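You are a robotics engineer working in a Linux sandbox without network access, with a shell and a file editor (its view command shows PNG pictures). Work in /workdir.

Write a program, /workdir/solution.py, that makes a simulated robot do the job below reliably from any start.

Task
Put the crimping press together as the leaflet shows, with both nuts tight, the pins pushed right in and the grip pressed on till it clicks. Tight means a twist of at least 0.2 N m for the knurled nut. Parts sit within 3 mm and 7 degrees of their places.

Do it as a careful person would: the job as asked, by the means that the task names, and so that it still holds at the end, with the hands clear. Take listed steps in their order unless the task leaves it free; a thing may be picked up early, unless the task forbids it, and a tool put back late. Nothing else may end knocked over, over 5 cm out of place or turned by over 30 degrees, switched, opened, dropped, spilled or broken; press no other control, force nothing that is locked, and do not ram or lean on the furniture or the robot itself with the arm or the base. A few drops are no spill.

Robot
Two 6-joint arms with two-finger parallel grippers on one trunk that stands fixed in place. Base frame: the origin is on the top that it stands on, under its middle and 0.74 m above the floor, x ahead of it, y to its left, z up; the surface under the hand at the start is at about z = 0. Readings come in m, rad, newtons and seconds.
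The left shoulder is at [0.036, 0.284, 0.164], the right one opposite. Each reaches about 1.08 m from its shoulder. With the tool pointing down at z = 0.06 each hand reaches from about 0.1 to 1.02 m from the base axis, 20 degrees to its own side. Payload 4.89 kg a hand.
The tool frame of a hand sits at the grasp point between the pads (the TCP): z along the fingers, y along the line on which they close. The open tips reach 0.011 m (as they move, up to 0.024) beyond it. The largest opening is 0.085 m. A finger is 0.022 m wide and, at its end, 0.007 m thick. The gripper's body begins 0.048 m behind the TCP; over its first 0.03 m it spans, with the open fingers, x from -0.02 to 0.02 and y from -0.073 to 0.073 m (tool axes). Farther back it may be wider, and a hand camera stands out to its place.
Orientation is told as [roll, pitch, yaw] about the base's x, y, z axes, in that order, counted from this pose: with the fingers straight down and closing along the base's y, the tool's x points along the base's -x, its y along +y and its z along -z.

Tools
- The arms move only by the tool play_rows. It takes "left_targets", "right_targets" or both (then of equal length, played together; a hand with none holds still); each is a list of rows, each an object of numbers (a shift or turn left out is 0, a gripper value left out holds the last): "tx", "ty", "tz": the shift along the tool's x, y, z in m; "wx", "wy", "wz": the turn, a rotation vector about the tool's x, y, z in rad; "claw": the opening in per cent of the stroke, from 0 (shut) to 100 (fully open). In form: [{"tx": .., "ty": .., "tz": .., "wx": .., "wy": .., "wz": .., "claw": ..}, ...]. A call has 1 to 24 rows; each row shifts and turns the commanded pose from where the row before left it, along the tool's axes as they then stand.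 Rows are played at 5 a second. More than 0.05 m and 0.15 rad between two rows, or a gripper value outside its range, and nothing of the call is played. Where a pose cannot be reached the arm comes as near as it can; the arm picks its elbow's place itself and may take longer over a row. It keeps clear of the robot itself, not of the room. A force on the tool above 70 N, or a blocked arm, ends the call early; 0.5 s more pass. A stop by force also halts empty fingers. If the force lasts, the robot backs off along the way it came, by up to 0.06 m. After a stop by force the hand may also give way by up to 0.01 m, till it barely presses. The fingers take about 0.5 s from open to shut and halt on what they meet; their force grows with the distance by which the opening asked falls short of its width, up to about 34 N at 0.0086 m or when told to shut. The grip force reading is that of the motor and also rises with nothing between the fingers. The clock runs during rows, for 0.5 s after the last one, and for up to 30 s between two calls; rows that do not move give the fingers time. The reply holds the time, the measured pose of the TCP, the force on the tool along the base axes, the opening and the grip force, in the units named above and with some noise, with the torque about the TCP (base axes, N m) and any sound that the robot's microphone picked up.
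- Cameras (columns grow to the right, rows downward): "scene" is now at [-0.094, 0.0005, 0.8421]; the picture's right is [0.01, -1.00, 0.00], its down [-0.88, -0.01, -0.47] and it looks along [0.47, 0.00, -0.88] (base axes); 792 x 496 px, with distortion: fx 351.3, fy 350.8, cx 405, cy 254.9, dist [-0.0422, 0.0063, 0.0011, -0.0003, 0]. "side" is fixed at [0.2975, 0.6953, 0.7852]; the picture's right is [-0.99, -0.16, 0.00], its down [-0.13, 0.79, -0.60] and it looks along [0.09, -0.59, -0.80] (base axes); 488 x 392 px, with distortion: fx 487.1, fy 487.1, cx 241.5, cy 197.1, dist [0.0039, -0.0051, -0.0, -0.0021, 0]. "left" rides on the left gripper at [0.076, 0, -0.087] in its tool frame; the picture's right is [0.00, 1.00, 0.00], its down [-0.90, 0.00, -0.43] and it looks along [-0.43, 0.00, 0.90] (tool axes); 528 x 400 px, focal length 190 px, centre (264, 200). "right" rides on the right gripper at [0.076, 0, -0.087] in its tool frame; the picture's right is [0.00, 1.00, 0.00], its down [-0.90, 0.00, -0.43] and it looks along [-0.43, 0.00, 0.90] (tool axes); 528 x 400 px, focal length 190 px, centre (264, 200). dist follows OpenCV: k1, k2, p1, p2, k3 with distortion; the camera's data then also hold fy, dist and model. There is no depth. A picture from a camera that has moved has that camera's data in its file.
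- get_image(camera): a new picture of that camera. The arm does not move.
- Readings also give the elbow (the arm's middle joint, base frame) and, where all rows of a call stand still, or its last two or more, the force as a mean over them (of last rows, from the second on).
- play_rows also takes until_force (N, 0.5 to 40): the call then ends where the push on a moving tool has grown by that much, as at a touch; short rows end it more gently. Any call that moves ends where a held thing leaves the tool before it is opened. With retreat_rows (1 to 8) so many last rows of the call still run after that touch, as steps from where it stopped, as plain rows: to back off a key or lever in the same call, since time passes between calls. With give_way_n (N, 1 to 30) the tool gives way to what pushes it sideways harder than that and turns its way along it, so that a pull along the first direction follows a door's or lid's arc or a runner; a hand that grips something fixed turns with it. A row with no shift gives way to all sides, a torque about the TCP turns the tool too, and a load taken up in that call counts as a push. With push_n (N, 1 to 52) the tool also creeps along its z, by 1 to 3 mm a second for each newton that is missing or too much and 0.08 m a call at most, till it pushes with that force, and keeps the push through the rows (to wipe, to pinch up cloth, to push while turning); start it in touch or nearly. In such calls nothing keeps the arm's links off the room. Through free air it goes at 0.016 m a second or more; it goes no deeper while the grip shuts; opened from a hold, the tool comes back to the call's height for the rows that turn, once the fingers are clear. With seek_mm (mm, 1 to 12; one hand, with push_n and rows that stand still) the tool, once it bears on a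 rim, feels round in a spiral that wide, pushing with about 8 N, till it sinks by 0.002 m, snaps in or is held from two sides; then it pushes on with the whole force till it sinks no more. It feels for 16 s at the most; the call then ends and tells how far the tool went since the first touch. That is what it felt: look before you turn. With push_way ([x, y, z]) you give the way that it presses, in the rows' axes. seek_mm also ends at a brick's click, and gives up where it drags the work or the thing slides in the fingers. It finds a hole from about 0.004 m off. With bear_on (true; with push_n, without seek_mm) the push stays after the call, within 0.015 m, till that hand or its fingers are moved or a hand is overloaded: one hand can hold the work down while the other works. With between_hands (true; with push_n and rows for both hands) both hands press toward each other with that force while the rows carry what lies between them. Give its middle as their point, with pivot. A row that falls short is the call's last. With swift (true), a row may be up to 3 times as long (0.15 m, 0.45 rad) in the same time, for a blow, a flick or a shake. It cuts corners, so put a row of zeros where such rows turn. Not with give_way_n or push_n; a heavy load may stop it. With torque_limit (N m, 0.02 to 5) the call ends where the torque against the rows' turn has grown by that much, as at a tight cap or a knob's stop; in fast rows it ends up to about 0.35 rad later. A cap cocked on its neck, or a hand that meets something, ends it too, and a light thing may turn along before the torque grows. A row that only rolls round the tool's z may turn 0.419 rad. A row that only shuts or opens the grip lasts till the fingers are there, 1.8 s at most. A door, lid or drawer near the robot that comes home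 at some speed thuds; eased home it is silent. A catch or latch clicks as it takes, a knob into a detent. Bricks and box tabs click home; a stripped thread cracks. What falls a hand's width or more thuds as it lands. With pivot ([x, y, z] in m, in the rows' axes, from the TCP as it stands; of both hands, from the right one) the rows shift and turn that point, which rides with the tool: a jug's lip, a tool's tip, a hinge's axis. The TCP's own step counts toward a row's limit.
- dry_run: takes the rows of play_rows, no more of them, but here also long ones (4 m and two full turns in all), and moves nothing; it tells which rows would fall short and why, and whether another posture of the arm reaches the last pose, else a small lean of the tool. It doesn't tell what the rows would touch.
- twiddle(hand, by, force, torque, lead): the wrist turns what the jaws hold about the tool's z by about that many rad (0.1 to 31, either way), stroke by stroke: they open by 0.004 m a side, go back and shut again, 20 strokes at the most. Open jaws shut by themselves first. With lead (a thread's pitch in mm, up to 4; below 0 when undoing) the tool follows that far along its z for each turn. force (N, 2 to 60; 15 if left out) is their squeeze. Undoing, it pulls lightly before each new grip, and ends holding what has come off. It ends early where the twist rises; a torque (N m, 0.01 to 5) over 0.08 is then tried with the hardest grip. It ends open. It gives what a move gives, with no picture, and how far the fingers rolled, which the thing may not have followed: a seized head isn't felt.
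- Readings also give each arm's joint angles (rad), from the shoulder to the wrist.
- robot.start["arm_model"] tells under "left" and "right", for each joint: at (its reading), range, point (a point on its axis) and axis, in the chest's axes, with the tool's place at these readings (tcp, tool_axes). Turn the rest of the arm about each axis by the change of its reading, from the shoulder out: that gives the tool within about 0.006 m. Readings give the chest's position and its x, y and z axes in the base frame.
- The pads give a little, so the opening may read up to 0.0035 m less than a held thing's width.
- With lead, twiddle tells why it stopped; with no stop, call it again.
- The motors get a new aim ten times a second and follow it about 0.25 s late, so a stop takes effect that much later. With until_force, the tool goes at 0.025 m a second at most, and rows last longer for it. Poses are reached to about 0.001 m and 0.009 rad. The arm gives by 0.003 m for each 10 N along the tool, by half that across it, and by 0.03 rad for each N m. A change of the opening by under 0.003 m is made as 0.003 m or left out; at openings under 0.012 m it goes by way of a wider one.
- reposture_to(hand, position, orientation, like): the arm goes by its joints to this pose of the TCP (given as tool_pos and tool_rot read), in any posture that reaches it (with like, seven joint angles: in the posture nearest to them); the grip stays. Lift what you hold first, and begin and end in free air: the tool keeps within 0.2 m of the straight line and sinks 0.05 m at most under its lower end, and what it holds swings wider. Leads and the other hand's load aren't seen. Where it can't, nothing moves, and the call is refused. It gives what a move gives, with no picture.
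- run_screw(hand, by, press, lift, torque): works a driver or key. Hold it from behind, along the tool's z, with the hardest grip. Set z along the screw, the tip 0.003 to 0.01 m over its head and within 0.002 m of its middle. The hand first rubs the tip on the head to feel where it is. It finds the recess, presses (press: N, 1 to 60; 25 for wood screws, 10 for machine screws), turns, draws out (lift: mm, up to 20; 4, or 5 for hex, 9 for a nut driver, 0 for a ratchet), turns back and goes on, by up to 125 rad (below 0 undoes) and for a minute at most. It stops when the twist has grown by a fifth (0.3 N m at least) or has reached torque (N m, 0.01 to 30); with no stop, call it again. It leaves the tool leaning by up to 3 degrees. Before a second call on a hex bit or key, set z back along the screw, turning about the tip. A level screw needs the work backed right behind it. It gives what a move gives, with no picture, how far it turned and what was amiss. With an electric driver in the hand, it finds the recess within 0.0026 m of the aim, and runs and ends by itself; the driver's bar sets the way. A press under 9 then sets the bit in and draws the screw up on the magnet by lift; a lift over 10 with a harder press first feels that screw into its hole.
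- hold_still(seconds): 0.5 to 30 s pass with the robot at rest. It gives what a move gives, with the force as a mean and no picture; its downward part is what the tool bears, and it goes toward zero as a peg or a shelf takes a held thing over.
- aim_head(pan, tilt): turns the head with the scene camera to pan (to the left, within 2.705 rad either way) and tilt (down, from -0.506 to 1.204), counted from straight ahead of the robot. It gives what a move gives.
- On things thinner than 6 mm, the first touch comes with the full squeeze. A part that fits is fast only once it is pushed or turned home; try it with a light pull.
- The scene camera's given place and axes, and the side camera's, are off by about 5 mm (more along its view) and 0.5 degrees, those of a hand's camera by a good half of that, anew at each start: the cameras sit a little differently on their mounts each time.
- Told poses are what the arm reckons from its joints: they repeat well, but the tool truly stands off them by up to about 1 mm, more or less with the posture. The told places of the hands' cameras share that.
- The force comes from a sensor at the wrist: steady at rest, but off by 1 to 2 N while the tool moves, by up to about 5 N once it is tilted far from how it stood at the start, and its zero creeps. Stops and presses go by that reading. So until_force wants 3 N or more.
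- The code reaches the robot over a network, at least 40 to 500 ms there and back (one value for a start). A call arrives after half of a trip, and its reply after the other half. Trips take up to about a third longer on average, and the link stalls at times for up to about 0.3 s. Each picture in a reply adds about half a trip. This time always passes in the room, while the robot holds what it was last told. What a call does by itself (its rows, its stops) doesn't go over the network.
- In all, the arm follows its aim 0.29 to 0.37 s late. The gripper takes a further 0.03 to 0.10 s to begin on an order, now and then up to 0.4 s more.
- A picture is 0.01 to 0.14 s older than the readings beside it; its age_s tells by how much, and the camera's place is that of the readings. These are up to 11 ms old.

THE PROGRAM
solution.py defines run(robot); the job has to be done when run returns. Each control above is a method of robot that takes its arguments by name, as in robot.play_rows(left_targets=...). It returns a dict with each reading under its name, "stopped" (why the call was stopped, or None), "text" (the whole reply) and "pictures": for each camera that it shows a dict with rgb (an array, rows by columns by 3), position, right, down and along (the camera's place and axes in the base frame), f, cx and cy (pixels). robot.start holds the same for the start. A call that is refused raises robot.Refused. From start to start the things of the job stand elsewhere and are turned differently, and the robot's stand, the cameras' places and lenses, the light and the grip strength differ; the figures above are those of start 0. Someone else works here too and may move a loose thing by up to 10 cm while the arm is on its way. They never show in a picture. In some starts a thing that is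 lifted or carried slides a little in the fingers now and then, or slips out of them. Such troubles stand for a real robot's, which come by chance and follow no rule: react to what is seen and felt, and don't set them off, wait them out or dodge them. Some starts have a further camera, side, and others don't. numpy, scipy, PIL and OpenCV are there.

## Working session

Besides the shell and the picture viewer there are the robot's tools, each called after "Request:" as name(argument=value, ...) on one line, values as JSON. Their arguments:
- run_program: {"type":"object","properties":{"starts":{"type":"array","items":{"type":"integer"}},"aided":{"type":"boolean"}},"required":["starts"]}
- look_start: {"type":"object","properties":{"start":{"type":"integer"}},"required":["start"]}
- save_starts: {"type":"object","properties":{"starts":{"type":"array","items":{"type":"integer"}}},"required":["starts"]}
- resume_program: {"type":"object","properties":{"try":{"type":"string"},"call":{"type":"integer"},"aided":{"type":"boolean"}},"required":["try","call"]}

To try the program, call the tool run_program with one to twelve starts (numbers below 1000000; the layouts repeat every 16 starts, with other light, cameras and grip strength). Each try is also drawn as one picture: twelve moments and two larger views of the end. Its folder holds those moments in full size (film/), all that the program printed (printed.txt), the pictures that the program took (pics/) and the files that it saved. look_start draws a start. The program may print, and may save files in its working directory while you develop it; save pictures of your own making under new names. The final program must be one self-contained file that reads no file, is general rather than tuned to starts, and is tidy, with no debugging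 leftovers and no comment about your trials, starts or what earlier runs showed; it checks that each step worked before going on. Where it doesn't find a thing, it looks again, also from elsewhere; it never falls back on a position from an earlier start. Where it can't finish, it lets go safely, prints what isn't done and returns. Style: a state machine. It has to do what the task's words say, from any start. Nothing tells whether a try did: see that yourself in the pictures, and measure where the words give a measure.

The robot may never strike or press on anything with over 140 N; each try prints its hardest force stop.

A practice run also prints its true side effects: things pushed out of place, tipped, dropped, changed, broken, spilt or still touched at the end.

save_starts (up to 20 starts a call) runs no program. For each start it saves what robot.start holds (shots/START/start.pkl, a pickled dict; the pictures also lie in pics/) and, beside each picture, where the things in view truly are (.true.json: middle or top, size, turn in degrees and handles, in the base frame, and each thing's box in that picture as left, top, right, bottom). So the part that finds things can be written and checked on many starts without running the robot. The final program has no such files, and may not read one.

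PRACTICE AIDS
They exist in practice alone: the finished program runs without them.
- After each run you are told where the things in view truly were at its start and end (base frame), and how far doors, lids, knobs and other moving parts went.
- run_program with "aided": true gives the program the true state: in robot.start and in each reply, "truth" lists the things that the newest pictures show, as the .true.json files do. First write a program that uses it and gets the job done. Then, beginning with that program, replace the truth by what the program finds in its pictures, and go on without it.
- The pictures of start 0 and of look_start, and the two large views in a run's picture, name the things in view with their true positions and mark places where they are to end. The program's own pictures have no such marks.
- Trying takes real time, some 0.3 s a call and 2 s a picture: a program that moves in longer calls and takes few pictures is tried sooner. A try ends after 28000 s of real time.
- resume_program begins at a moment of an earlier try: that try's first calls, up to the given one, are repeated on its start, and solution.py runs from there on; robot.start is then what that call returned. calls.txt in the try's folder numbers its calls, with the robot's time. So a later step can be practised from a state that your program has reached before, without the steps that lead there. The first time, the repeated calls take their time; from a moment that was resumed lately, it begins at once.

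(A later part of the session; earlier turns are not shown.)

Request:
run_program(starts=[0,4,6,7,8,15], aided=true)

```text
start 0: the program ran to its end; ended at 498 s after 249 calls; force stops 0; side effects: none; picture: runs/017_start0/film.png
truly, at the start (base frame, m): anvil die middle [0.225, 0.086, 0.02], turned 84.0 degrees; die pin middle [0.463, 0.215, 0.057], turned -90.0 degrees; spring seat middle [0.222, 0.377, 0.015], turned -91.0 degrees; return spring middle [0.279, -0.133, 0.029], turned -119.0 degrees; guide bush middle [0.392, -0.013, 0.019], turned 88.0 degrees; spring seat middle [0.243, 0.325, 0.015], turned -141.0 degrees; return spring middle [0.329, 0.178, 0.029], turned -148.0 degrees; guide bush middle [0.438, 0.164, 0.019], turned -158.0 degrees; ram plate middle [0.392, 0.407, 0.017], turned -6.0 degrees; crimping punch middle [0.537, 0.283, 0.007], turned -117.0 degrees; thrust cap middle [0.224, -0.278, 0.025], turned -80.0 degrees; press head middle [0.472, 0.008, 0.029], turned -93.0 degrees; cam lever middle [0.435, -0.197, 0.047], turned -90.0 degrees; pivot pin middle [0.35, -0.14, 0.025], turned -90.0 degrees; knurled nut middle [0.2, -0.133, 0.01], turned -70.0 degrees; knurled nut middle [0.317, -0.19, 0.017], turned -26.0 degrees
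truly, at the end (base frame, m): anvil die middle [0.32, 0.035, 0.044], turned 89.0 degrees; die pin middle [0.294, 0.035, 0.035], turned -71.0 degrees; spring seat middle [0.32, -0.041, 0.039], turned -60.0 degrees; return spring middle [0.32, -0.04, 0.065], turned -145.0 degrees; guide bush middle [0.32, -0.041, 0.094], turned 121.0 degrees; spring seat middle [0.32, 0.111, 0.039], turned -109.0 degrees; return spring middle [0.319, 0.112, 0.065], turned -108.0 degrees; guide bush middle [0.32, 0.111, 0.094], turned -170.0 degrees; ram plate middle [0.32, 0.034, 0.097], turned -90.0 degrees; crimping punch middle [0.537, 0.283, 0.007], turned -117.0 degrees; thrust cap middle [0.224, -0.278, 0.025], turned -80.0 degrees; press head middle [0.472, 0.008, 0.029], turned -93.0 degrees; cam lever middle [0.435, -0.196, 0.047], turned -90.0 degrees; pivot pin middle [0.348, -0.14, 0.027], turned -90.0 degrees; knurled nut middle [0.2, -0.133, 0.009], turned -70.0 degrees; knurled nut middle [0.317, -0.19, 0.017], turned -27.0 degrees
heck [93.89  0.36  0.07] [93.89  0.36  0.07]
the guide bush is in
  [180 345s] == ram plate  left cost 3.5 hold 0.6 lean 0->0 short 0.0 [392. 408.  16.]
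  [182 351s] refit 1 764 1.15 [-0.25 -0.91  0.32] 0.0 True
  [185 356s] grip 30.1 30 <[-0.16 -0.25 -0.38] [ 6 -3  2]> [ 1.5  0.2 -0.3] 33.9
  [188 363s] TRUE held [ 0.38  0.26 -1.22] tilt 0 0.2
  [188 363s] frame 0.48 [ 0.05 -0.71  0.49] [0.01 0.73 1.05]
  [188 363s] in hand 899 911 1.26 1.28 drift 0.6 <[ 0.02 -0.01  0.49] [11 -1  2]>
  [190 366s] advance 70.0 left 69.59 <[ 0.14 -0.14 -0.  ] [-6  2 -5]> [ 0.6  0.2 -2.2] [-0.04  0.08  0.03]
  [191 368s] advance 63.0 left 63.99 <[ 0.23 -0.04 -0.  ] [ 2 -7  4]> [ 1.3  0.4 -1.4] [-0.08  0.18  0.01]
  [192 370s] advance 39.0 left 39.69 <[-0.48  0.48  0.  ] [ 2 -7  4]> [ 0.5  0.3 -2.2] [-0.07  0.07  0.01]
  [193 371s] advance 32.0 left 32.59 <[-0.38  0.39  0.  ] [ 2 -7  4]> [ 0.8  0.2 -2.2] [-0.05  0.11  0.01]
  [194 372s] advance 19 left 20.09 <[-0.59  0.4   0.  ] [ 2 -7  4]> [ 0.7  0.2 -2. ] [-0.05  0.12  0.02]
  [195 374s] advance 12 left 12.99 <[-0.69 -0.1   0.01] [ 2 -7  4]> [-0.2  0.6 -1.2] [-0.04  0.04  0.04]
  [196 375s] advance 4.0 left 4.29 <[-0.49 -0.09  0.  ] [ 3 -2  4]> [ 0.4  3.  -1.7] [0.09 0.1  0.01]
  [197 377s] advance -5.4 left -1.01 <[-0.7  -0.19  0.01] [3 0 4]> [ 0.8  0.2 -2.1] [-0.04  0.11  0.01]
  [200 381s] frame 0.36 [-0.28 -0.63  0.31] [-0.   -0.33 -0.67]
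  [200 381s] check [687.73   1.06   0.01] [687.71   1.06  -0.33]
the ram plate is in
there is no way to take the crimping punch as it seems to lie
  [206 394s] search [536.74 282.69   8.4 ] lacks []
there is no way to take the crimping punch as it seems to lie
  [212 407s] search [536.68 283.1    7.72] lacks []
there is no way to take the crimping punch as it seems to lie
  [218 421s] search [536.44 283.09   7.83] lacks []
there is no way to take the crimping punch as it seems to lie
  [224 436s] search [536.83 283.31   7.76] lacks []
there is no way to take the crimping punch as it seems to lie
  [230 449s] search [536.42 283.28   7.85] lacks []
there is no way to take the crimping punch as it seems to lie
  [236 463s] search [536.46 283.19   7.94] lacks []
there is no way to take the crimping punch as it seems to lie
  [242 477s] search [536.62 283.26   7.68] lacks []
there is no way to take the crimping punch as it seems to lie
  [248 490s] search [536.57 283.62   7.57] lacks []
not done: crimping punch, thrust cap, press head, cam lever, pivot pin, grip
clock 497.5 real 780 cpu 92

start 4: the program ran to its end; ended at 754 s after 354 calls; force stops 0; side effects: none; picture: runs/017_start4/film.png
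truly, at the start (base frame, m): anvil die middle [0.202, 0.155, 0.02], turned 71.0 degrees; die pin middle [0.413, 0.115, 0.057], turned -90.0 degrees; spring seat middle [0.449, 0.206, 0.015], turned 158.0 degrees; return spring middle [0.484, 0.262, 0.011], turned 87.0 degrees; guide bush middle [0.351, -0.123, 0.019], turned 146.0 degrees; spring seat middle [0.389, 0.248, 0.015], turned 18.0 degrees; return spring middle [0.186, 0.253, 0.029], turned 0.0 degrees; guide bush middle [0.409, 0.081, 0.019], turned 66.0 degrees; ram plate middle [0.31, 0.339, 0.015], turned 109.0 degrees; crimping punch middle [0.263, 0.102, 0.034], turned 58.0 degrees; thrust cap middle [0.261, -0.418, 0.025], turned -103.0 degrees; press head middle [0.4, -0.065, 0.029], turned -90.0 degrees; cam lever middle [0.385, -0.297, 0.047], turned -90.0 degrees; pivot pin middle [0.3, -0.24, 0.025], turned -90.0 degrees; knurled nut middle [0.238, -0.216, 0.017], turned -176.0 degrees; knurled nut middle [0.205, -0.28, 0.017], turned -90.0 degrees
truly, at the end (base frame, m): anvil die middle [0.27, -0.065, 0.044], turned 90.0 degrees; die pin middle [0.244, -0.065, 0.035], turned -61.0 degrees; spring seat middle [0.27, 0.011, 0.039], turned 137.0 degrees; return spring middle [0.27, -0.141, 0.065], turned 169.0 degrees; guide bush middle [0.27, 0.011, 0.094], turned 105.0 degrees; spring seat middle [0.27, -0.141, 0.039], turned 37.0 degrees; return spring middle [0.271, 0.011, 0.065], turned 73.0 degrees; guide bush middle [0.27, -0.141, 0.094], turned 159.0 degrees; ram plate middle [0.27, -0.065, 0.097], turned 90.0 degrees; crimping punch middle [0.27, -0.065, 0.089], turned 84.0 degrees; thrust cap middle [0.27, -0.065, 0.124], turned -103.0 degrees; press head middle [0.271,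 -0.064, 0.145], turned -90.0 degrees; cam lever middle [0.27, -0.11, 0.173], turned -87.0 degrees; pivot pin middle [0.265, -0.064, 0.152], turned -89.0 degrees; knurled nut middle [0.238, -0.216, 0.017], turned -176.0 degrees; knurled nut middle [0.205, -0.28, 0.017], turned -90.0 degrees
5.  16.]
  [312 672s] refit 2 122 0.34 [-0.46  2.12  0.35] 0.3 True
  [315 678s] grip 17.9 18 <[-0.28  0.27  0.42] [-1 -2 -6]> [0.3 0.  0.9] 33.3
  [319 688s] TRUE held [ 0.39 -0.04 -0.69] tilt 91 89.9
  [319 688s] frame 0.32 [ 0.15 -0.89  0.12] [ 0.67  0.02 -0.73]
  [319 688s] in hand 106 110 0.51 0.53 drift 1.0 <[ 0.5  -0.72 -0.7 ] [-15 -44  -2]>
  [321 692s] advance 39 left 39.0 <[-0.    0.13 -0.02] [-7  2  0]> [-0.4  0.4 -0.2] [-0.06 -0.04  0.  ]
  [322 694s] advance 32 left 31.9 <[-0.    0.53  0.48] [ 2  4 -1]> [-0.4  0.5 -0.3] [-0.07 -0.04 -0.01]
  [323 696s] advance 4.0 left 3.9 <[-0.    0.16  0.19] [ 3 -3 -2]> [-0.8  0.8 -0.1] [-0.04 -0.1   0.02]
  [324 698s] advance -5.8 left -0.8 <[-0.    0.56  0.39] [ 2  4 -4]> [-1.4  0.3  0.2] [-0.05 -0.11  0.  ]
  [327 702s] frame 0.34 [ 0.21 -0.32  0.14] [-1.41 -0.02  2.13]
  [327 702s] check [84.56  0.65 -0.27] [72.1   0.68 -0.61]
the pivot pin is in
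  [327 702s] == grip  right cost 4.6 hold 0.0 lean 8->10 short 0.0 [ 318. -375.   21.]
  [329 707s] refit 1 104 0.57 [ 0.48  0.88 -0.12] 3.0 True
  [332 713s] grip 17.9 18 <[-0.4  -0.29 -0.41] [4 2 1]> [-0.3  0.9  0.1] 33.8
  [335 719s] frame 0.32 [-0.07  0.66  0.25] [-0.05  0.99 -2.67]
  [335 719s] in hand 171 189 0.77 0.84 drift 1.3 <[-2.24  0.02  0.81] [ 7 69 -1]>
  [337 722s] advance 26 left 26.28 <[ 0.04 -0.37  0.2 ] [ 1 -1 -5]> [0.4 0.3 0.1] [-0.05  0.07 -0.01]
  [338 724s] advance 19 left 18.82 <[-0.01  0.05 -0.06] [ 0 -1  5]> [ 0.   0.6 -0.1] [-0.08  0.01  0.  ]
  [339 725s] advance 5.5 left 6.15 <[-0.06  0.57 -0.32] [ 0 -1  5]> [0.2 0.4 0.1] [-0.05  0.06 -0.01]
  [340 727s] advance -3.9 left 1.99 <[-0.01 -0.12 -0.03] [ 0 -1  5]> [ 0.  -0.7  1.1] [-0.1   0.02 -0.01]
  [343 731s] frame 0.33 [-0.07  0.43  0.09] [-0.05  0.64 -2.93]
  [343 731s] check [144.96   0.74   0.98] [134.43   0.68   2.23]
  [346 739s] press <[ 0.18 -0.32 -0.67] [ 4 11  0]> [-0.1 -2.5  2.4] stopped in row 18 (right hand): the force on the tool changed by as much as was asked; the commanded pose now lies on the row's line, as far along as the tool got heard: snap
  [349 742s] frame 0.4 [-0.6   0.35  0.13] [ 0.01 -0.26  0.75]
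  [349 742s] check [0. 0. 0.] [ 0.  0. -3.]
  [353 750s] frame 0.4 [-0.6   0.35  0.13] [ 0.01 -0.26  0.75]
  [353 750s] frame 0.33 [-0.6   0.26  0.18] [-0.2   0.89 -1.97]
  [353 750s] frame 0.32 [-0.05 -0.39  0.06] [-0.1   0.01  0.01]
  [353 750s] check [241.06   0.7    0.2 ] [239.08   0.7    0.66]
the grip is in
the press is assembled
clock 753.5 real 1239 cpu 84

start 6: the program ran to its end; ended at 627 s after 307 calls; force stops 0; side effects: none; picture: runs/017_start6/film.png
truly, at the start (base frame, m): anvil die middle [0.223, -0.016, 0.02], turned 141.0 degrees; die pin middle [0.463, 0.115, 0.057], turned -90.0 degrees; spring seat middle [0.203, 0.09, 0.012], turned 57.0 degrees; return spring middle [0.325, 0.095, 0.029], turned -90.0 degrees; guide bush middle [0.488, 0.008, 0.019], turned -50.0 degrees; spring seat middle [0.425, 0.199, 0.015], turned 74.0 degrees; return spring middle [0.284, 0.074, 0.029], turned 95.0 degrees; guide bush middle [0.385, 0.12, 0.019], turned -19.0 degrees; ram plate middle [0.28, 0.284, 0.017], turned 145.0 degrees; crimping punch middle [0.481, 0.259, 0.034], turned -61.0 degrees; thrust cap middle [0.177, -0.399, 0.016], turned -55.0 degrees; press head middle [0.427, -0.099, 0.029], turned -90.0 degrees; cam lever middle [0.435, -0.297, 0.047], turned -90.0 degrees; pivot pin middle [0.35, -0.24, 0.025], turned -90.0 degrees; knurled nut middle [0.194, -0.249, 0.013], turned -89.0 degrees; knurled nut middle [0.231, -0.298, 0.017], turned -10.0 degrees
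truly, at the end (base frame, m): anvil die middle [0.32, -0.065, 0.044], turned 90.0 degrees; die pin middle [0.294, -0.065, 0.035], turned -62.0 degrees; spring seat middle [0.32, 0.011, 0.039], turned 76.0 degrees; return spring middle [0.32, -0.141, 0.065], turned -71.0 degrees; guide bush middle [0.32, -0.141, 0.094], turned -17.0 degrees; spring seat middle [0.32, -0.141, 0.039], turned 85.0 degrees; return spring middle [0.32, 0.012, 0.065], turned 138.0 degrees; guide bush middle [0.32, 0.011, 0.094], turned 12.0 degrees; ram plate middle [0.321, -0.065, 0.097], turned 90.0 degrees; crimping punch middle [0.321, -0.065, 0.089], turned -47.0 degrees; thrust cap middle [0.32, -0.065, 0.124], turned -71.0 degrees; press head middle [0.32, -0.064, 0.145], turned -90.0 degrees; cam lever middle [0.32, -0.11, 0.173], turned -88.0 degrees; pivot pin middle [0.315, -0.064, 0.152], turned -90.0 degrees; knurled nut middle [0.194, -0.249, 0.013], turned -89.0 degrees; knurled nut middle [0.231, -0.298, 0.017], turned -10.0 degrees
[ 0.94 -0.62  0.04] [ 4  2 -2]> [0.5 0.8 0.2] 23.6
  [272 553s] TRUE held [0.42 0.7  0.63] tilt 89 90.0
  [272 553s] frame 0.31 [ 0.82 -0.14  0.58] [-0.15 -0.01  0.2 ]
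  [272 553s] in hand 111 126 0.48 0.55 drift 1.6 <[ 0.01  0.83 -1.5 ] [ 13 -31  -6]>
  [274 559s] frame 0.26 [ 0.02  0.17 -0.39] [-0.85 -1.46 -0.68]
  [274 559s] witness 119 144 0.35 0.42 <[ 1.24  0.83 -0.43] [ 13 -19  -5]>
  [277 567s] advance 39 left 38.97 <[-0.06  0.23  0.31] [ 3  1 -3]> [ 0.4  0.  -0.8] [0.01 0.06 0.01]
  [278 569s] advance 32 left 34.07 <[-0.07 -0.37  0.32] [ 3  1 -4]> [-1.4  0.4 -0.6] [ 0.1  -0.08  0.05]
  [279 571s] advance 32 left 33.97 <[ 0.   0.3 -0. ] [0 2 4]> [-0.8  0.7 -0.5] [0.05 0.03 0.04]
  [280 576s] seek stopped in row 2 (right hand): it sank and bears again, or is held from two sides; the commanded pose is now the measured one left -1.33 <[ 0.06  0.31 -0.26] [ 8 21 10]>
  [281 578s] advance -7.1326996115784205 left -1.03 <[-0.04 -0.1   0.2 ] [7 8 1]> [-1.2 -0.1 -0.6] [ 0.01 -0.01  0.01]
  [284 581s] frame 0.41 [ 0.75 -0.41  0.33] [ 0.75 -0.04 -1.72]
  [284 581s] check [60.48  0.56  0.21] [60.48  0.56  0.21]
the pivot pin is in
  [284 581s] == grip  right cost 4.8 hold 0.6 lean 15->0 short 0.0 [ 390. -388.   21.]
  [286 587s] refit 1 78 0.43 [-0.03  0.2  -0.32] 2.4 True
  [289 593s] grip 17.7 18 <[-0.2   0.15  0.83] [ 5 -2  4]> [ 0.  -0.4  0.4] 23.4
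  [292 599s] frame 0.3 [ 0.19 -0.63  0.56] [-0.02 -2.05 -2.36]
  [292 599s] in hand 101 153 0.55 0.82 drift 1.6 <[ 4.56 -0.09  3.1 ] [-9 -5 -1]>
  [294 602s] advance 26 left 25.04 <[ 0.01 -0.11 -0.03] [-4  0 -4]> [ 0.4 -0.2 -0.1] [0.03 0.04 0.  ]
  [295 604s] advance 19 left 19.74 <[ 0.13  0.17 -0.35] [-4  0 -4]> [ 0.1 -0.3 -0.4] [ 0.03 -0.01  0.  ]
  [296 605s] advance 5.5 left 6.11 <[ 0.23 -0.19 -0.62] [-4  0 -4]> [ 0.7 -0.1  0.5] [-0.01  0.06  0.01]
  [297 608s] advance -3.9 left 1.53 <[ 0.32 -0.3  -0.89] [-4  0 -4]> [ 0.3 -1.1  1. ] [ 0.01  0.   -0.01]
  [300 611s] frame 0.36 [ 0.65  0.96 -0.57] [0.01 1.23 2.07]
  [300 611s] check [118.71   0.67   3.  ] [123.51   0.69   3.63]
  [303 620s] press <[ 0.75 -0.18 -0.6 ] [ 0 -8 -6]> [-0.2 -3.5  2.3] stopped in row 19 (right hand): the force on the tool changed by as much as was asked; the commanded pose now lies on the row's line, as far along as the tool got heard: snap
  [306 623s] frame 0.39 [ 0.15  0.2  -0.12] [-0.01 -0.84 -1.42]
  [306 623s] check [144.13   0.69   1.11] [145.16   0.7    1.38]
the grip is in
the press is assembled
clock 627.2 real 1112 cpu 77

start 7: the program ran to its end; ended at 938 s after 429 calls; force stops 0; side effects: none; picture: runs/017_start7/film.png
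truly, at the start (base frame, m): anvil die middle [0.231, 0.101, 0.02], turned 35.0 degrees; die pin middle [0.463, 0.115, 0.057], turned -90.0 degrees; spring seat middle [0.321, 0.061, 0.015], turned 85.0 degrees; return spring middle [0.221, 0.045, 0.029], turned 102.0 degrees; guide bush middle [0.403, -0.155, 0.019], turned 123.0 degrees; spring seat middle [0.229, 0.254, 0.015], turned -114.0 degrees; return spring middle [0.427, 0.204, 0.029], turned 43.0 degrees; guide bush middle [0.397, 0.139, 0.019], turned 11.0 degrees; ram plate middle [0.376, 0.291, 0.017], turned -29.0 degrees; crimping punch middle [0.51, 0.197, 0.025], turned -92.0 degrees; thrust cap middle [0.194, -0.41, 0.019], turned -179.0 degrees; press head middle [0.45, -0.065, 0.029], turned -90.0 degrees; cam lever middle [0.435, -0.297, 0.047], turned -90.0 degrees; pivot pin middle [0.35, -0.24, 0.025], turned -90.0 degrees; knurled nut middle [0.214, -0.178, 0.017], turned 126.0 degrees; knurled nut middle [0.293, -0.259, 0.017], turned 81.0 degrees
truly, at the end (base frame, m): anvil die middle [0.319, -0.065, 0.044], turned 90.0 degrees; die pin middle [0.294, -0.065, 0.035], turned -60.0 degrees; spring seat middle [0.32, 0.012, 0.039], turned 21.0 degrees; return spring middle [0.32, 0.011, 0.065], turned 144.0 degrees; guide bush middle [0.32, -0.141, 0.094], turned 95.0 degrees; spring seat middle [0.321, -0.141, 0.039], turned -77.0 degrees; return spring middle [0.32, -0.141, 0.065], turned 70.0 degrees; guide bush middle [0.32, 0.011, 0.094], turned 26.0 degrees; ram plate middle [0.32, -0.065, 0.097], turned -90.0 degrees; crimping punch middle [0.32, -0.065, 0.089], turned -78.0 degrees; thrust cap middle [0.32, -0.064, 0.124], turned 125.0 degrees; press head middle [0.32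, -0.064, 0.145], turned -90.0 degrees; cam lever middle [0.32, -0.11, 0.173], turned -86.0 degrees; pivot pin middle [0.314, -0.064, 0.152], turned -90.0 degrees; knurled nut middle [0.214, -0.178, 0.017], turned 126.0 degrees; knurled nut middle [0.293, -0.259, 0.017], turned 81.0 degrees
 tilt 70 20.0
  [323 694s] frame 0.3 [0.04 1.23 0.9 ] [ 0.01 -0.05  0.05]
  [323 694s] in hand 66 102 0.24 0.38 drift 1.7 <[-0.19 -1.89 -0.52] [-48   1   3]>
  [325 697s] advance 27 left 27.27 <[ 0.58 -0.4  -0.  ] [ 5 -2  6]> [ 0.5 -0.2 -0.9] [-0.01  0.08  0.  ]
  [326 699s] advance 20 left 19.57 <[-0.82  0.21  0.  ] [-4 -1 -3]> [ 0.1 -0.3 -0.5] [ 0.02 -0.05 -0.01]
  [327 700s] advance 4.0 left 4.17 <[-0.62  0.12  0.  ] [-4 -1 -5]> [-0.2 -0.8 -0.3] [-0.01 -0.02  0.  ]
  [328 703s] advance -4.6 left -1.13 <[-0.33 -0.18  0.  ] [-4 -1 -5]> [-0.2 -0.7  1.2] [ 0.07 -0.03  0.01]
  [331 706s] frame 0.25 [0.22 0.7  0.35] [-0.02  0.95 -1.88]
  [331 706s] check [109.96   0.35  -0.28] [115.76   0.36   4.46]
the cam lever is in
  [331 706s] == pivot pin  left cost 10.2 hold 1.4 lean 14->10 short 0.0 [ 345. -240.   29.]
  [337 729s] refit 2 163 0.43 [ 2.36 -0.2  -2.3 ] 2.7 False
  [342 745s] grip 17.7 18 <[-0.09  0.    0.66] [-4  5 -2]> [-1.3 -0.9  0.6] 25.4
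  [345 753s] TRUE held [-1.3   0.27 -0.47] tilt 89 90.4
  [345 753s] frame 0.25 [ 0.36  1.06 -0.34] [-2.67  0.15 -2.46]
  [345 753s] in hand 85 95 0.33 0.37 drift 1.8 <[ 1.93 -0.81  2.66] [-15 -24  -2]>
  [347 758s] frame 0.3 [0.36 0.29 0.53] [-0.12  0.68 -0.29]
  [347 758s] witness 82 91 0.23 0.25 <[-0.16 -0.74  0.86] [-15  -5   1]>
  [350 766s] advance 39 left 38.44 <[0.08 0.37 0.22] [ 2 -9  1]> [-0.9 -0.9  1. ] [ 0.13 -0.2  -0.03]
  [351 768s] advance 32 left 32.34 <[0.12 0.36 0.32] [0 0 1]> [-0.4 -0.6  0.6] [ 0.08 -0.08 -0.02]
  [352 770s] advance 4.0 left 4.44 <[-0.02 -0.12 -0.04] [-1  8  1]> [-0.6 -0.5  0.2] [ 0.06 -0.11  0.  ]
  [353 772s] advance -5.8 left 1.34 <[-0.15  0.17 -0.42] [-1  2 -1]> [-1.7 -0.3  0.7] [ 0.06 -0.14  0.  ]
  [356 775s] frame 0.38 [-0.22  0.42  0.18] [-1.52  0.09 -1.82]
  [356 775s] check [ 0.35  0.   -0.09] [-3.49 -0.03 -0.91]
  [356 775s] frame 0.38 [-0.22  0.42  0.18] [-1.52  0.09 -1.82]
  [356 775s] check [ 0.35  0.   -0.09] [-3.49 -0.03 -0.91]
the pivot pin is not in its place
  [365 806s] search [341.04 -64.07 151.36] lacks []
there is no way to take the pivot pin as it seems to lie
  [372 826s] search [ 182.63 -168.6     7.37] lacks ['pivot pin']
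SURVEY: the right hand did not get through: it is off its way
SURVEY: the right hand did not get through: it is off its way
SURVEY: the right hand did not get through: it is off its way
SURVEY: the right hand did not get through: it is off its way
the pivot pin is not to be found
not done: pivot pin, grip
clock 937.4 real 1503 cpu 109

start 8: the program ran to its end; ended at 969 s after 438 calls; force stops 0; side effects: none; picture: runs/017_start8/film.png
truly, at the start (base frame, m): anvil die middle [0.211, 0.277, 0.02], turned 130.0 degrees; die pin middle [0.463, 0.115, 0.057], turned -90.0 degrees; spring seat middle [0.282, 0.168, 0.015], turned -114.0 degrees; return spring middle [0.179, -0.169, 0.011], turned -91.0 degrees; guide bush middle [0.404, 0.158, 0.019], turned -153.0 degrees; spring seat middle [0.213, 0.168, 0.015], turned -81.0 degrees; return spring middle [0.315, 0.096, 0.029], turned 113.0 degrees; guide bush middle [0.401, -0.054, 0.019], turned -4.0 degrees; ram plate middle [0.357, 0.299, 0.017], turned -56.0 degrees; crimping punch middle [0.511, 0.266, 0.025], turned 12.0 degrees; thrust cap middle [0.259, -0.438, 0.025], turned -4.0 degrees; press head middle [0.45, -0.065, 0.029], turned -90.0 degrees; cam lever middle [0.435, -0.296, 0.047], turned -90.0 degrees; pivot pin middle [0.35, -0.24, 0.025], turned -90.0 degrees; knurled nut middle [0.228, -0.235, 0.017], turned -169.0 degrees; knurled nut middle [0.291, -0.286, 0.017], turned -26.0 degrees
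truly, at the end (base frame, m): anvil die middle [0.32, -0.064, 0.044], turned -90.0 degrees; die pin middle [0.294, -0.064, 0.035], turned -57.0 degrees; spring seat middle [0.32, 0.012, 0.039], turned -79.0 degrees; return spring middle [0.321, -0.14, 0.065], turned -48.0 degrees; guide bush middle [0.32, -0.14, 0.094], turned -133.0 degrees; spring seat middle [0.32, -0.14, 0.039], turned -45.0 degrees; return spring middle [0.321, 0.012, 0.065], turned 143.0 degrees; guide bush middle [0.32, 0.012, 0.094], turned -33.0 degrees; ram plate middle [0.321, -0.064, 0.097], turned -90.0 degrees; crimping punch middle [0.32, -0.064, 0.089], turned 29.0 degrees; thrust cap middle [0.32, -0.064, 0.124], turned 2.0 degrees; press head middle [0.32, -0.064, 0.145], turned -90.0 degrees; cam lever middle [0.32, -0.11, 0.173], turned -85.0 degrees; pivot pin middle [0.315, -0.063, 0.152], turned -90.0 degrees; knurled nut middle [0.228, -0.234, 0.017], turned -169.0 degrees; knurled nut middle [0.291, -0.285, 0.017], turned -26.0 degrees
0.02]
  [394 858s] advance 19 left 18.64 <[-0.02 -0.32  0.12] [-3  1 -2]> [-0.4 -0.8  0.4] [ 0.08 -0.07  0.05]
  [395 859s] advance 5.5 left 6.19 <[ 0.06  0.43 -0.32] [ 4  1 -2]> [-0.5 -3.8  1.7] [-0.06 -0.06  0.01]
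  [396 861s] advance -3.9 left 6.04 <[ 0.08  0.48 -0.47] [ 3 -6 -2]> [-0.2 -1.8  1.4] [ 0.   -0.02  0.02]
  [397 862s] advance -4.859999999999999 left 6.12 <[ 0.03  0.29 -0.16] [2 1 0]> [-1.  -2.   1.6] [-0.07 -0.15  0.02]
INSERT: the grip stopped 4.6 mm short of its place
  [401 874s] advance -25 left -2.59 <[-0.61  0.6  -0.1 ] [ 1  1 -8]> [-0.4  1.   0.9] [-0.18 -0.14  0.03]
  [403 877s] == grip  right cost 5.3 hold 0.6 lean 8->18 short 0.0 [ 331. -375.   21.]
  [407 887s] refit 2 208 0.54 [-1.83  0.51 -0.19] 1.0 True
  [410 893s] grip 18.0 18 <[-0.19 -0.15  0.27] [2 8 5]> [-0.7  0.4  0.4] 24.4
  [413 899s] frame 0.29 [ 0.98  0.83 -1.41] [0.37 1.3  1.01]
  [413 899s] in hand 120 159 0.66 0.86 drift 0.6 <[ 4.55 -0.07  2.92] [ -4 -10  -2]>
  [415 902s] advance 26 left 26.54 <[-0.03  0.02  0.16] [2 0 4]> [-1.3  0.3  0.5] [-0.07 -0.23  0.05]
  [416 904s] advance 19 left 21.91 <[ 0.11  0.03 -0.58] [-1  0 -5]> [-1.6  0.4 -0.3] [-0.1  -0.22  0.03]
  [417 906s] advance 19 left 21.29 <[ 0.04 -0.37 -0.24] [-1  0 -5]> [-1.2  0.4 -0.2] [-0.06 -0.17  0.01]
  [418 925s] seek None left 3.56 <[ 0.54 -1.8  -2.97] [-6 -7 -3]>
  [419 927s] advance -3.9 left 2.94 <[-0.15  0.22  0.8 ] [17 -3  3]> [-0.4  0.6 -1.6] [-0.14 -0.18 -0.03]
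  [422 931s] frame 0.32 [ 0.13  1.66 -1.46] [-0.39 -1.03 -1.18]
  [422 931s] check [110.24   0.54   1.9 ] [120.32   0.6    3.71]
  [427 943s] frame 0.32 [ 0.13  1.66 -1.46] [-0.39 -1.03 -1.18]
  [427 943s] frame 0.36 [ 0.52  1.68 -0.85] [0.03 0.19 0.35]
  [427 943s] frame 0.33 [0.82 1.08 0.06] [-0.61  0.51 -0.84]
  [427 943s] check [365.18   0.68   1.7 ] [362.76   0.68   1.94]
  [430 954s] press <[-0.03  0.18  0.25] [ 2  7 -4]> [-0.7 -3.8  1.7] stopped in row 18 (right hand): the force on the tool changed by as much as was asked; the commanded pose now lies on the row's line, as far along as the tool got heard: snap
  [433 957s] frame 0.23 [-0.14  0.88  0.32] [ 0.   -0.09  0.24]
  [433 957s] check [0. 0. 0.] [ 0.  0. -3.]
  [437 965s] frame 0.23 [-0.14  0.88  0.32] [ 0.   -0.09  0.24]
  [437 965s] frame 0.33 [0.45 0.89 0.38] [-0.03  0.16 -0.34]
  [437 965s] frame 0.33 [0.63 1.49 0.08] [ 0.51 -0.21 -0.65]
  [437 965s] check [226.03   0.66   0.79] [229.24   0.67   1.76]
the grip is in
the press is assembled
clock 968.6 real 1865 cpu 91

start 15: the program ran to its end; ended at 646 s after 346 calls; force stops 0; side effects: none; picture: runs/017_start15/film.png
truly, at the start (base frame, m): anvil die middle [0.223, 0.005, 0.02], turned -86.0 degrees; die pin middle [0.463, 0.215, 0.057], turned -90.0 degrees; spring seat middle [0.483, 0.299, 0.015], turned -92.0 degrees; return spring middle [0.3, 0.212, 0.029], turned -30.0 degrees; guide bush middle [0.423, 0.172, 0.019], turned 158.0 degrees; spring seat middle [0.225, 0.213, 0.015], turned 0.0 degrees; return spring middle [0.174, 0.132, 0.011], turned -90.0 degrees; guide bush middle [0.411, 0.113, 0.019], turned -170.0 degrees; ram plate middle [0.259, 0.377, 0.017], turned -71.0 degrees; crimping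 punch middle [0.215, 0.25, 0.034], turned 33.0 degrees; thrust cap middle [0.102, -0.256, 0.016], turned -19.0 degrees; press head middle [0.473, -0.024, 0.029], turned -99.0 degrees; cam lever middle [0.435, -0.197, 0.047], turned -90.0 degrees; pivot pin middle [0.35, -0.14, 0.025], turned -90.0 degrees; knurled nut middle [0.302, -0.178, 0.017], turned 76.0 degrees; knurled nut middle [0.199, -0.145, 0.009], turned 16.0 degrees
truly, at the end (base frame, m): anvil die middle [0.32, 0.035, 0.044], turned -90.0 degrees; die pin middle [0.294, 0.035, 0.035], turned -75.0 degrees; spring seat middle [0.32, -0.041, 0.039], turned -132.0 degrees; return spring middle [0.321, 0.111, 0.065], turned 3.0 degrees; guide bush middle [0.32, -0.041, 0.094], turned 158.0 degrees; spring seat middle [0.32, 0.111, 0.039], turned 61.0 degrees; return spring middle [0.32, -0.042, 0.065], turned 174.0 degrees; guide bush middle [0.32, 0.111, 0.094], turned -140.0 degrees; ram plate middle [0.32, 0.035, 0.097], turned -90.0 degrees; crimping punch middle [0.32, 0.035, 0.089], turned 79.0 degrees; thrust cap middle [0.32, 0.035, 0.124], turned -109.0 degrees; press head middle [0.321, 0.036, 0.145], turned -90.0 degrees; cam lever middle [0.321, -0.01, 0.173], turned -93.0 degrees; pivot pin middle [0.315, 0.036, 0.152], turned -90.0 degrees; knurled nut middle [0.302, -0.178, 0.017], turned 75.0 degrees; knurled nut middle [0.199, -0.145, 0.009], turned 17.0 degrees
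7]>
  [309 581s] frame 0.4 [ 0.09 -0.21  0.47] [0.19 1.06 0.42]
  [309 581s] witness 114 128 0.36 0.42 <[-2.13  0.39  0.23] [ 6 49 -2]>
the pivot pin has slid in the fingers
  [312 588s] advance 39 left 38.89 <[ 0.03 -0.1  -0.26] [ 2 -3 -3]> [-0.7  0.   0.1] [-0.01 -0.09  0.  ]
  [313 589s] advance 32 left 31.89 <[-0.06  0.    0.44] [ 3  5 -2]> [-0.3 -0.2  0. ] [-0.12  0.   -0.02]
  [314 591s] advance 4.0 left 4.39 <[-0.1   0.02  0.75] [ 3  5 -3]> [-0.8  0.7  0.1] [ 0.02 -0.07  0.03]
  [315 594s] advance -5.8 left -0.61 <[-0.03  0.52  0.25] [ 3  5 -3]> [-1.4  0.6  0.3] [-0.03 -0.02  0.02]
  [318 597s] frame 0.32 [ 0.51 -0.15  0.25] [-1.03  0.05  2.14]
  [318 597s] check [66.57  0.53  0.59] [69.41  0.55  0.89]
the pivot pin is in
  [318 597s] == grip  right cost 4.3 hold 0.6 lean 8->10 short 0.0 [ 347. -305.   21.]
  [320 602s] refit 1 99 0.55 [-1.9   0.35 -0.22] 0.9 True
  [323 607s] grip 17.7 18 <[-0.63  0.6   0.13] [ 3  4 -5]> [-0.3  0.2  1.4] 29.4
  [326 612s] frame 0.36 [0.71 0.36 0.14] [ 0.02  0.27 -0.75]
  [326 612s] in hand 111 175 0.53 0.88 drift 2.1 <[-3.81 -0.06 -4.28] [ 4 15  3]>
  [328 615s] advance 26 left 25.05 <[-0.05  0.07 -0.3 ] [ 5  3 -4]> [-0.2 -0.1 -0.2] [ 0.   -0.03 -0.01]
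  [329 617s] advance 19 left 20.65 <[-0.03 -0.03 -0.2 ] [ 1  1 -4]> [ 0.2 -0.3  0.7] [ 0.01  0.02 -0.01]
  [330 618s] advance 19 left 20.61 <[0.02 0.   0.09] [ 1  3 -4]> [ 0.3 -4.1  3.7] [-0.03  0.03 -0.02]
  [331 621s] seek stopped in row 2 (right hand): it sank and bears again, or is held from two sides; the commanded pose is now the measured one left 2.51 <[-0.13  0.02 -0.76] [ 0 -1 -3]>
  [332 622s] advance -3.9 left 2.51 <[0. 0. 0.] [ 0 -1 -3]> [-0.1 -0.8  0.6] [-0.01  0.01 -0.01]
  [335 626s] frame 0.27 [0.56 1.16 0.26] [ 0.02  0.36 -1.61]
  [335 626s] check [128.68   0.69   0.74] [122.36   0.65   1.84]
  [338 633s] press <[ 0.02 -0.16  0.16] [-5 10  0]> [ 0.2 -2.7  1.9] stopped in row 19 (right hand): the force on the tool changed by as much as was asked; the commanded pose now lies on the row's line, as far along as the tool got heard: snap
  [341 636s] frame 0.27 [-0.4   0.29  0.09] [ 0.01  0.11 -0.31]
  [341 636s] check [0. 0. 0.] [ 0.  0. -3.]
  [345 643s] frame 0.27 [-0.4   0.29  0.09] [ 0.01  0.11 -0.31]
  [345 643s] frame 0.34 [0.63 0.5  0.29] [ 0.21  0.98 -2.13]
  [345 643s] frame 0.22 [0.92 0.71 0.19] [-1.39  1.28  2.06]
  [345 643s] check [235.83   0.7    1.26] [233.85   0.7    1.41]
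the grip is in
the press is assembled
clock 645.9 real 1169 cpu 88
```

```bash
cd /workdir; ls -l --time-style=full-iso runs/01[67]*/printed.txt
```

```text
-rw-r--r-- 1 agent agent  8102 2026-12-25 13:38:59.676165810 +0000 runs/016_start5/printed.txt
-rw-r--r-- 1 agent agent 11626 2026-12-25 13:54:08.088165810 +0000 runs/017_start0/printed.txt
-rw-r--r-- 1 agent agent 17877 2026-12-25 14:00:18.936165810 +0000 runs/017_start15/printed.txt
-rw-r--r-- 1 agent agent 17978 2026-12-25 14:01:28.628165810 +0000 runs/017_start4/printed.txt
-rw-r--r-- 1 agent agent 16780 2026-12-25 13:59:40.692165810 +0000 runs/017_start6/printed.txt
-rw-r--r-- 1 agent agent 17654 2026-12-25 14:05:53.384165810 +0000 runs/017_start7/printed.txt
-rw-r--r-- 1 agent agent 23949 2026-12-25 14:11:55.292165810 +0000 runs/017_start8/printed.txt
```

```bash
cd /workdir && ls && wc -l src/*.py
```

```text
dev
pics
runs
shots
solution.py
src
start0
tmp
   108 src/00_head.py
   116 src/10_shape.py
   121 src/20_kit.py
    58 src/25_steps.py
   133 src/30_hand.py
    80 src/40_world.py
   237 src/50_picture.py
   214 src/55_find.py
   280 src/60_arm.py
   179 src/65_plan.py
   161 src/70_watch.py
   139 src/75_fit.py
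   308 src/80_job.py
  2134 total
```

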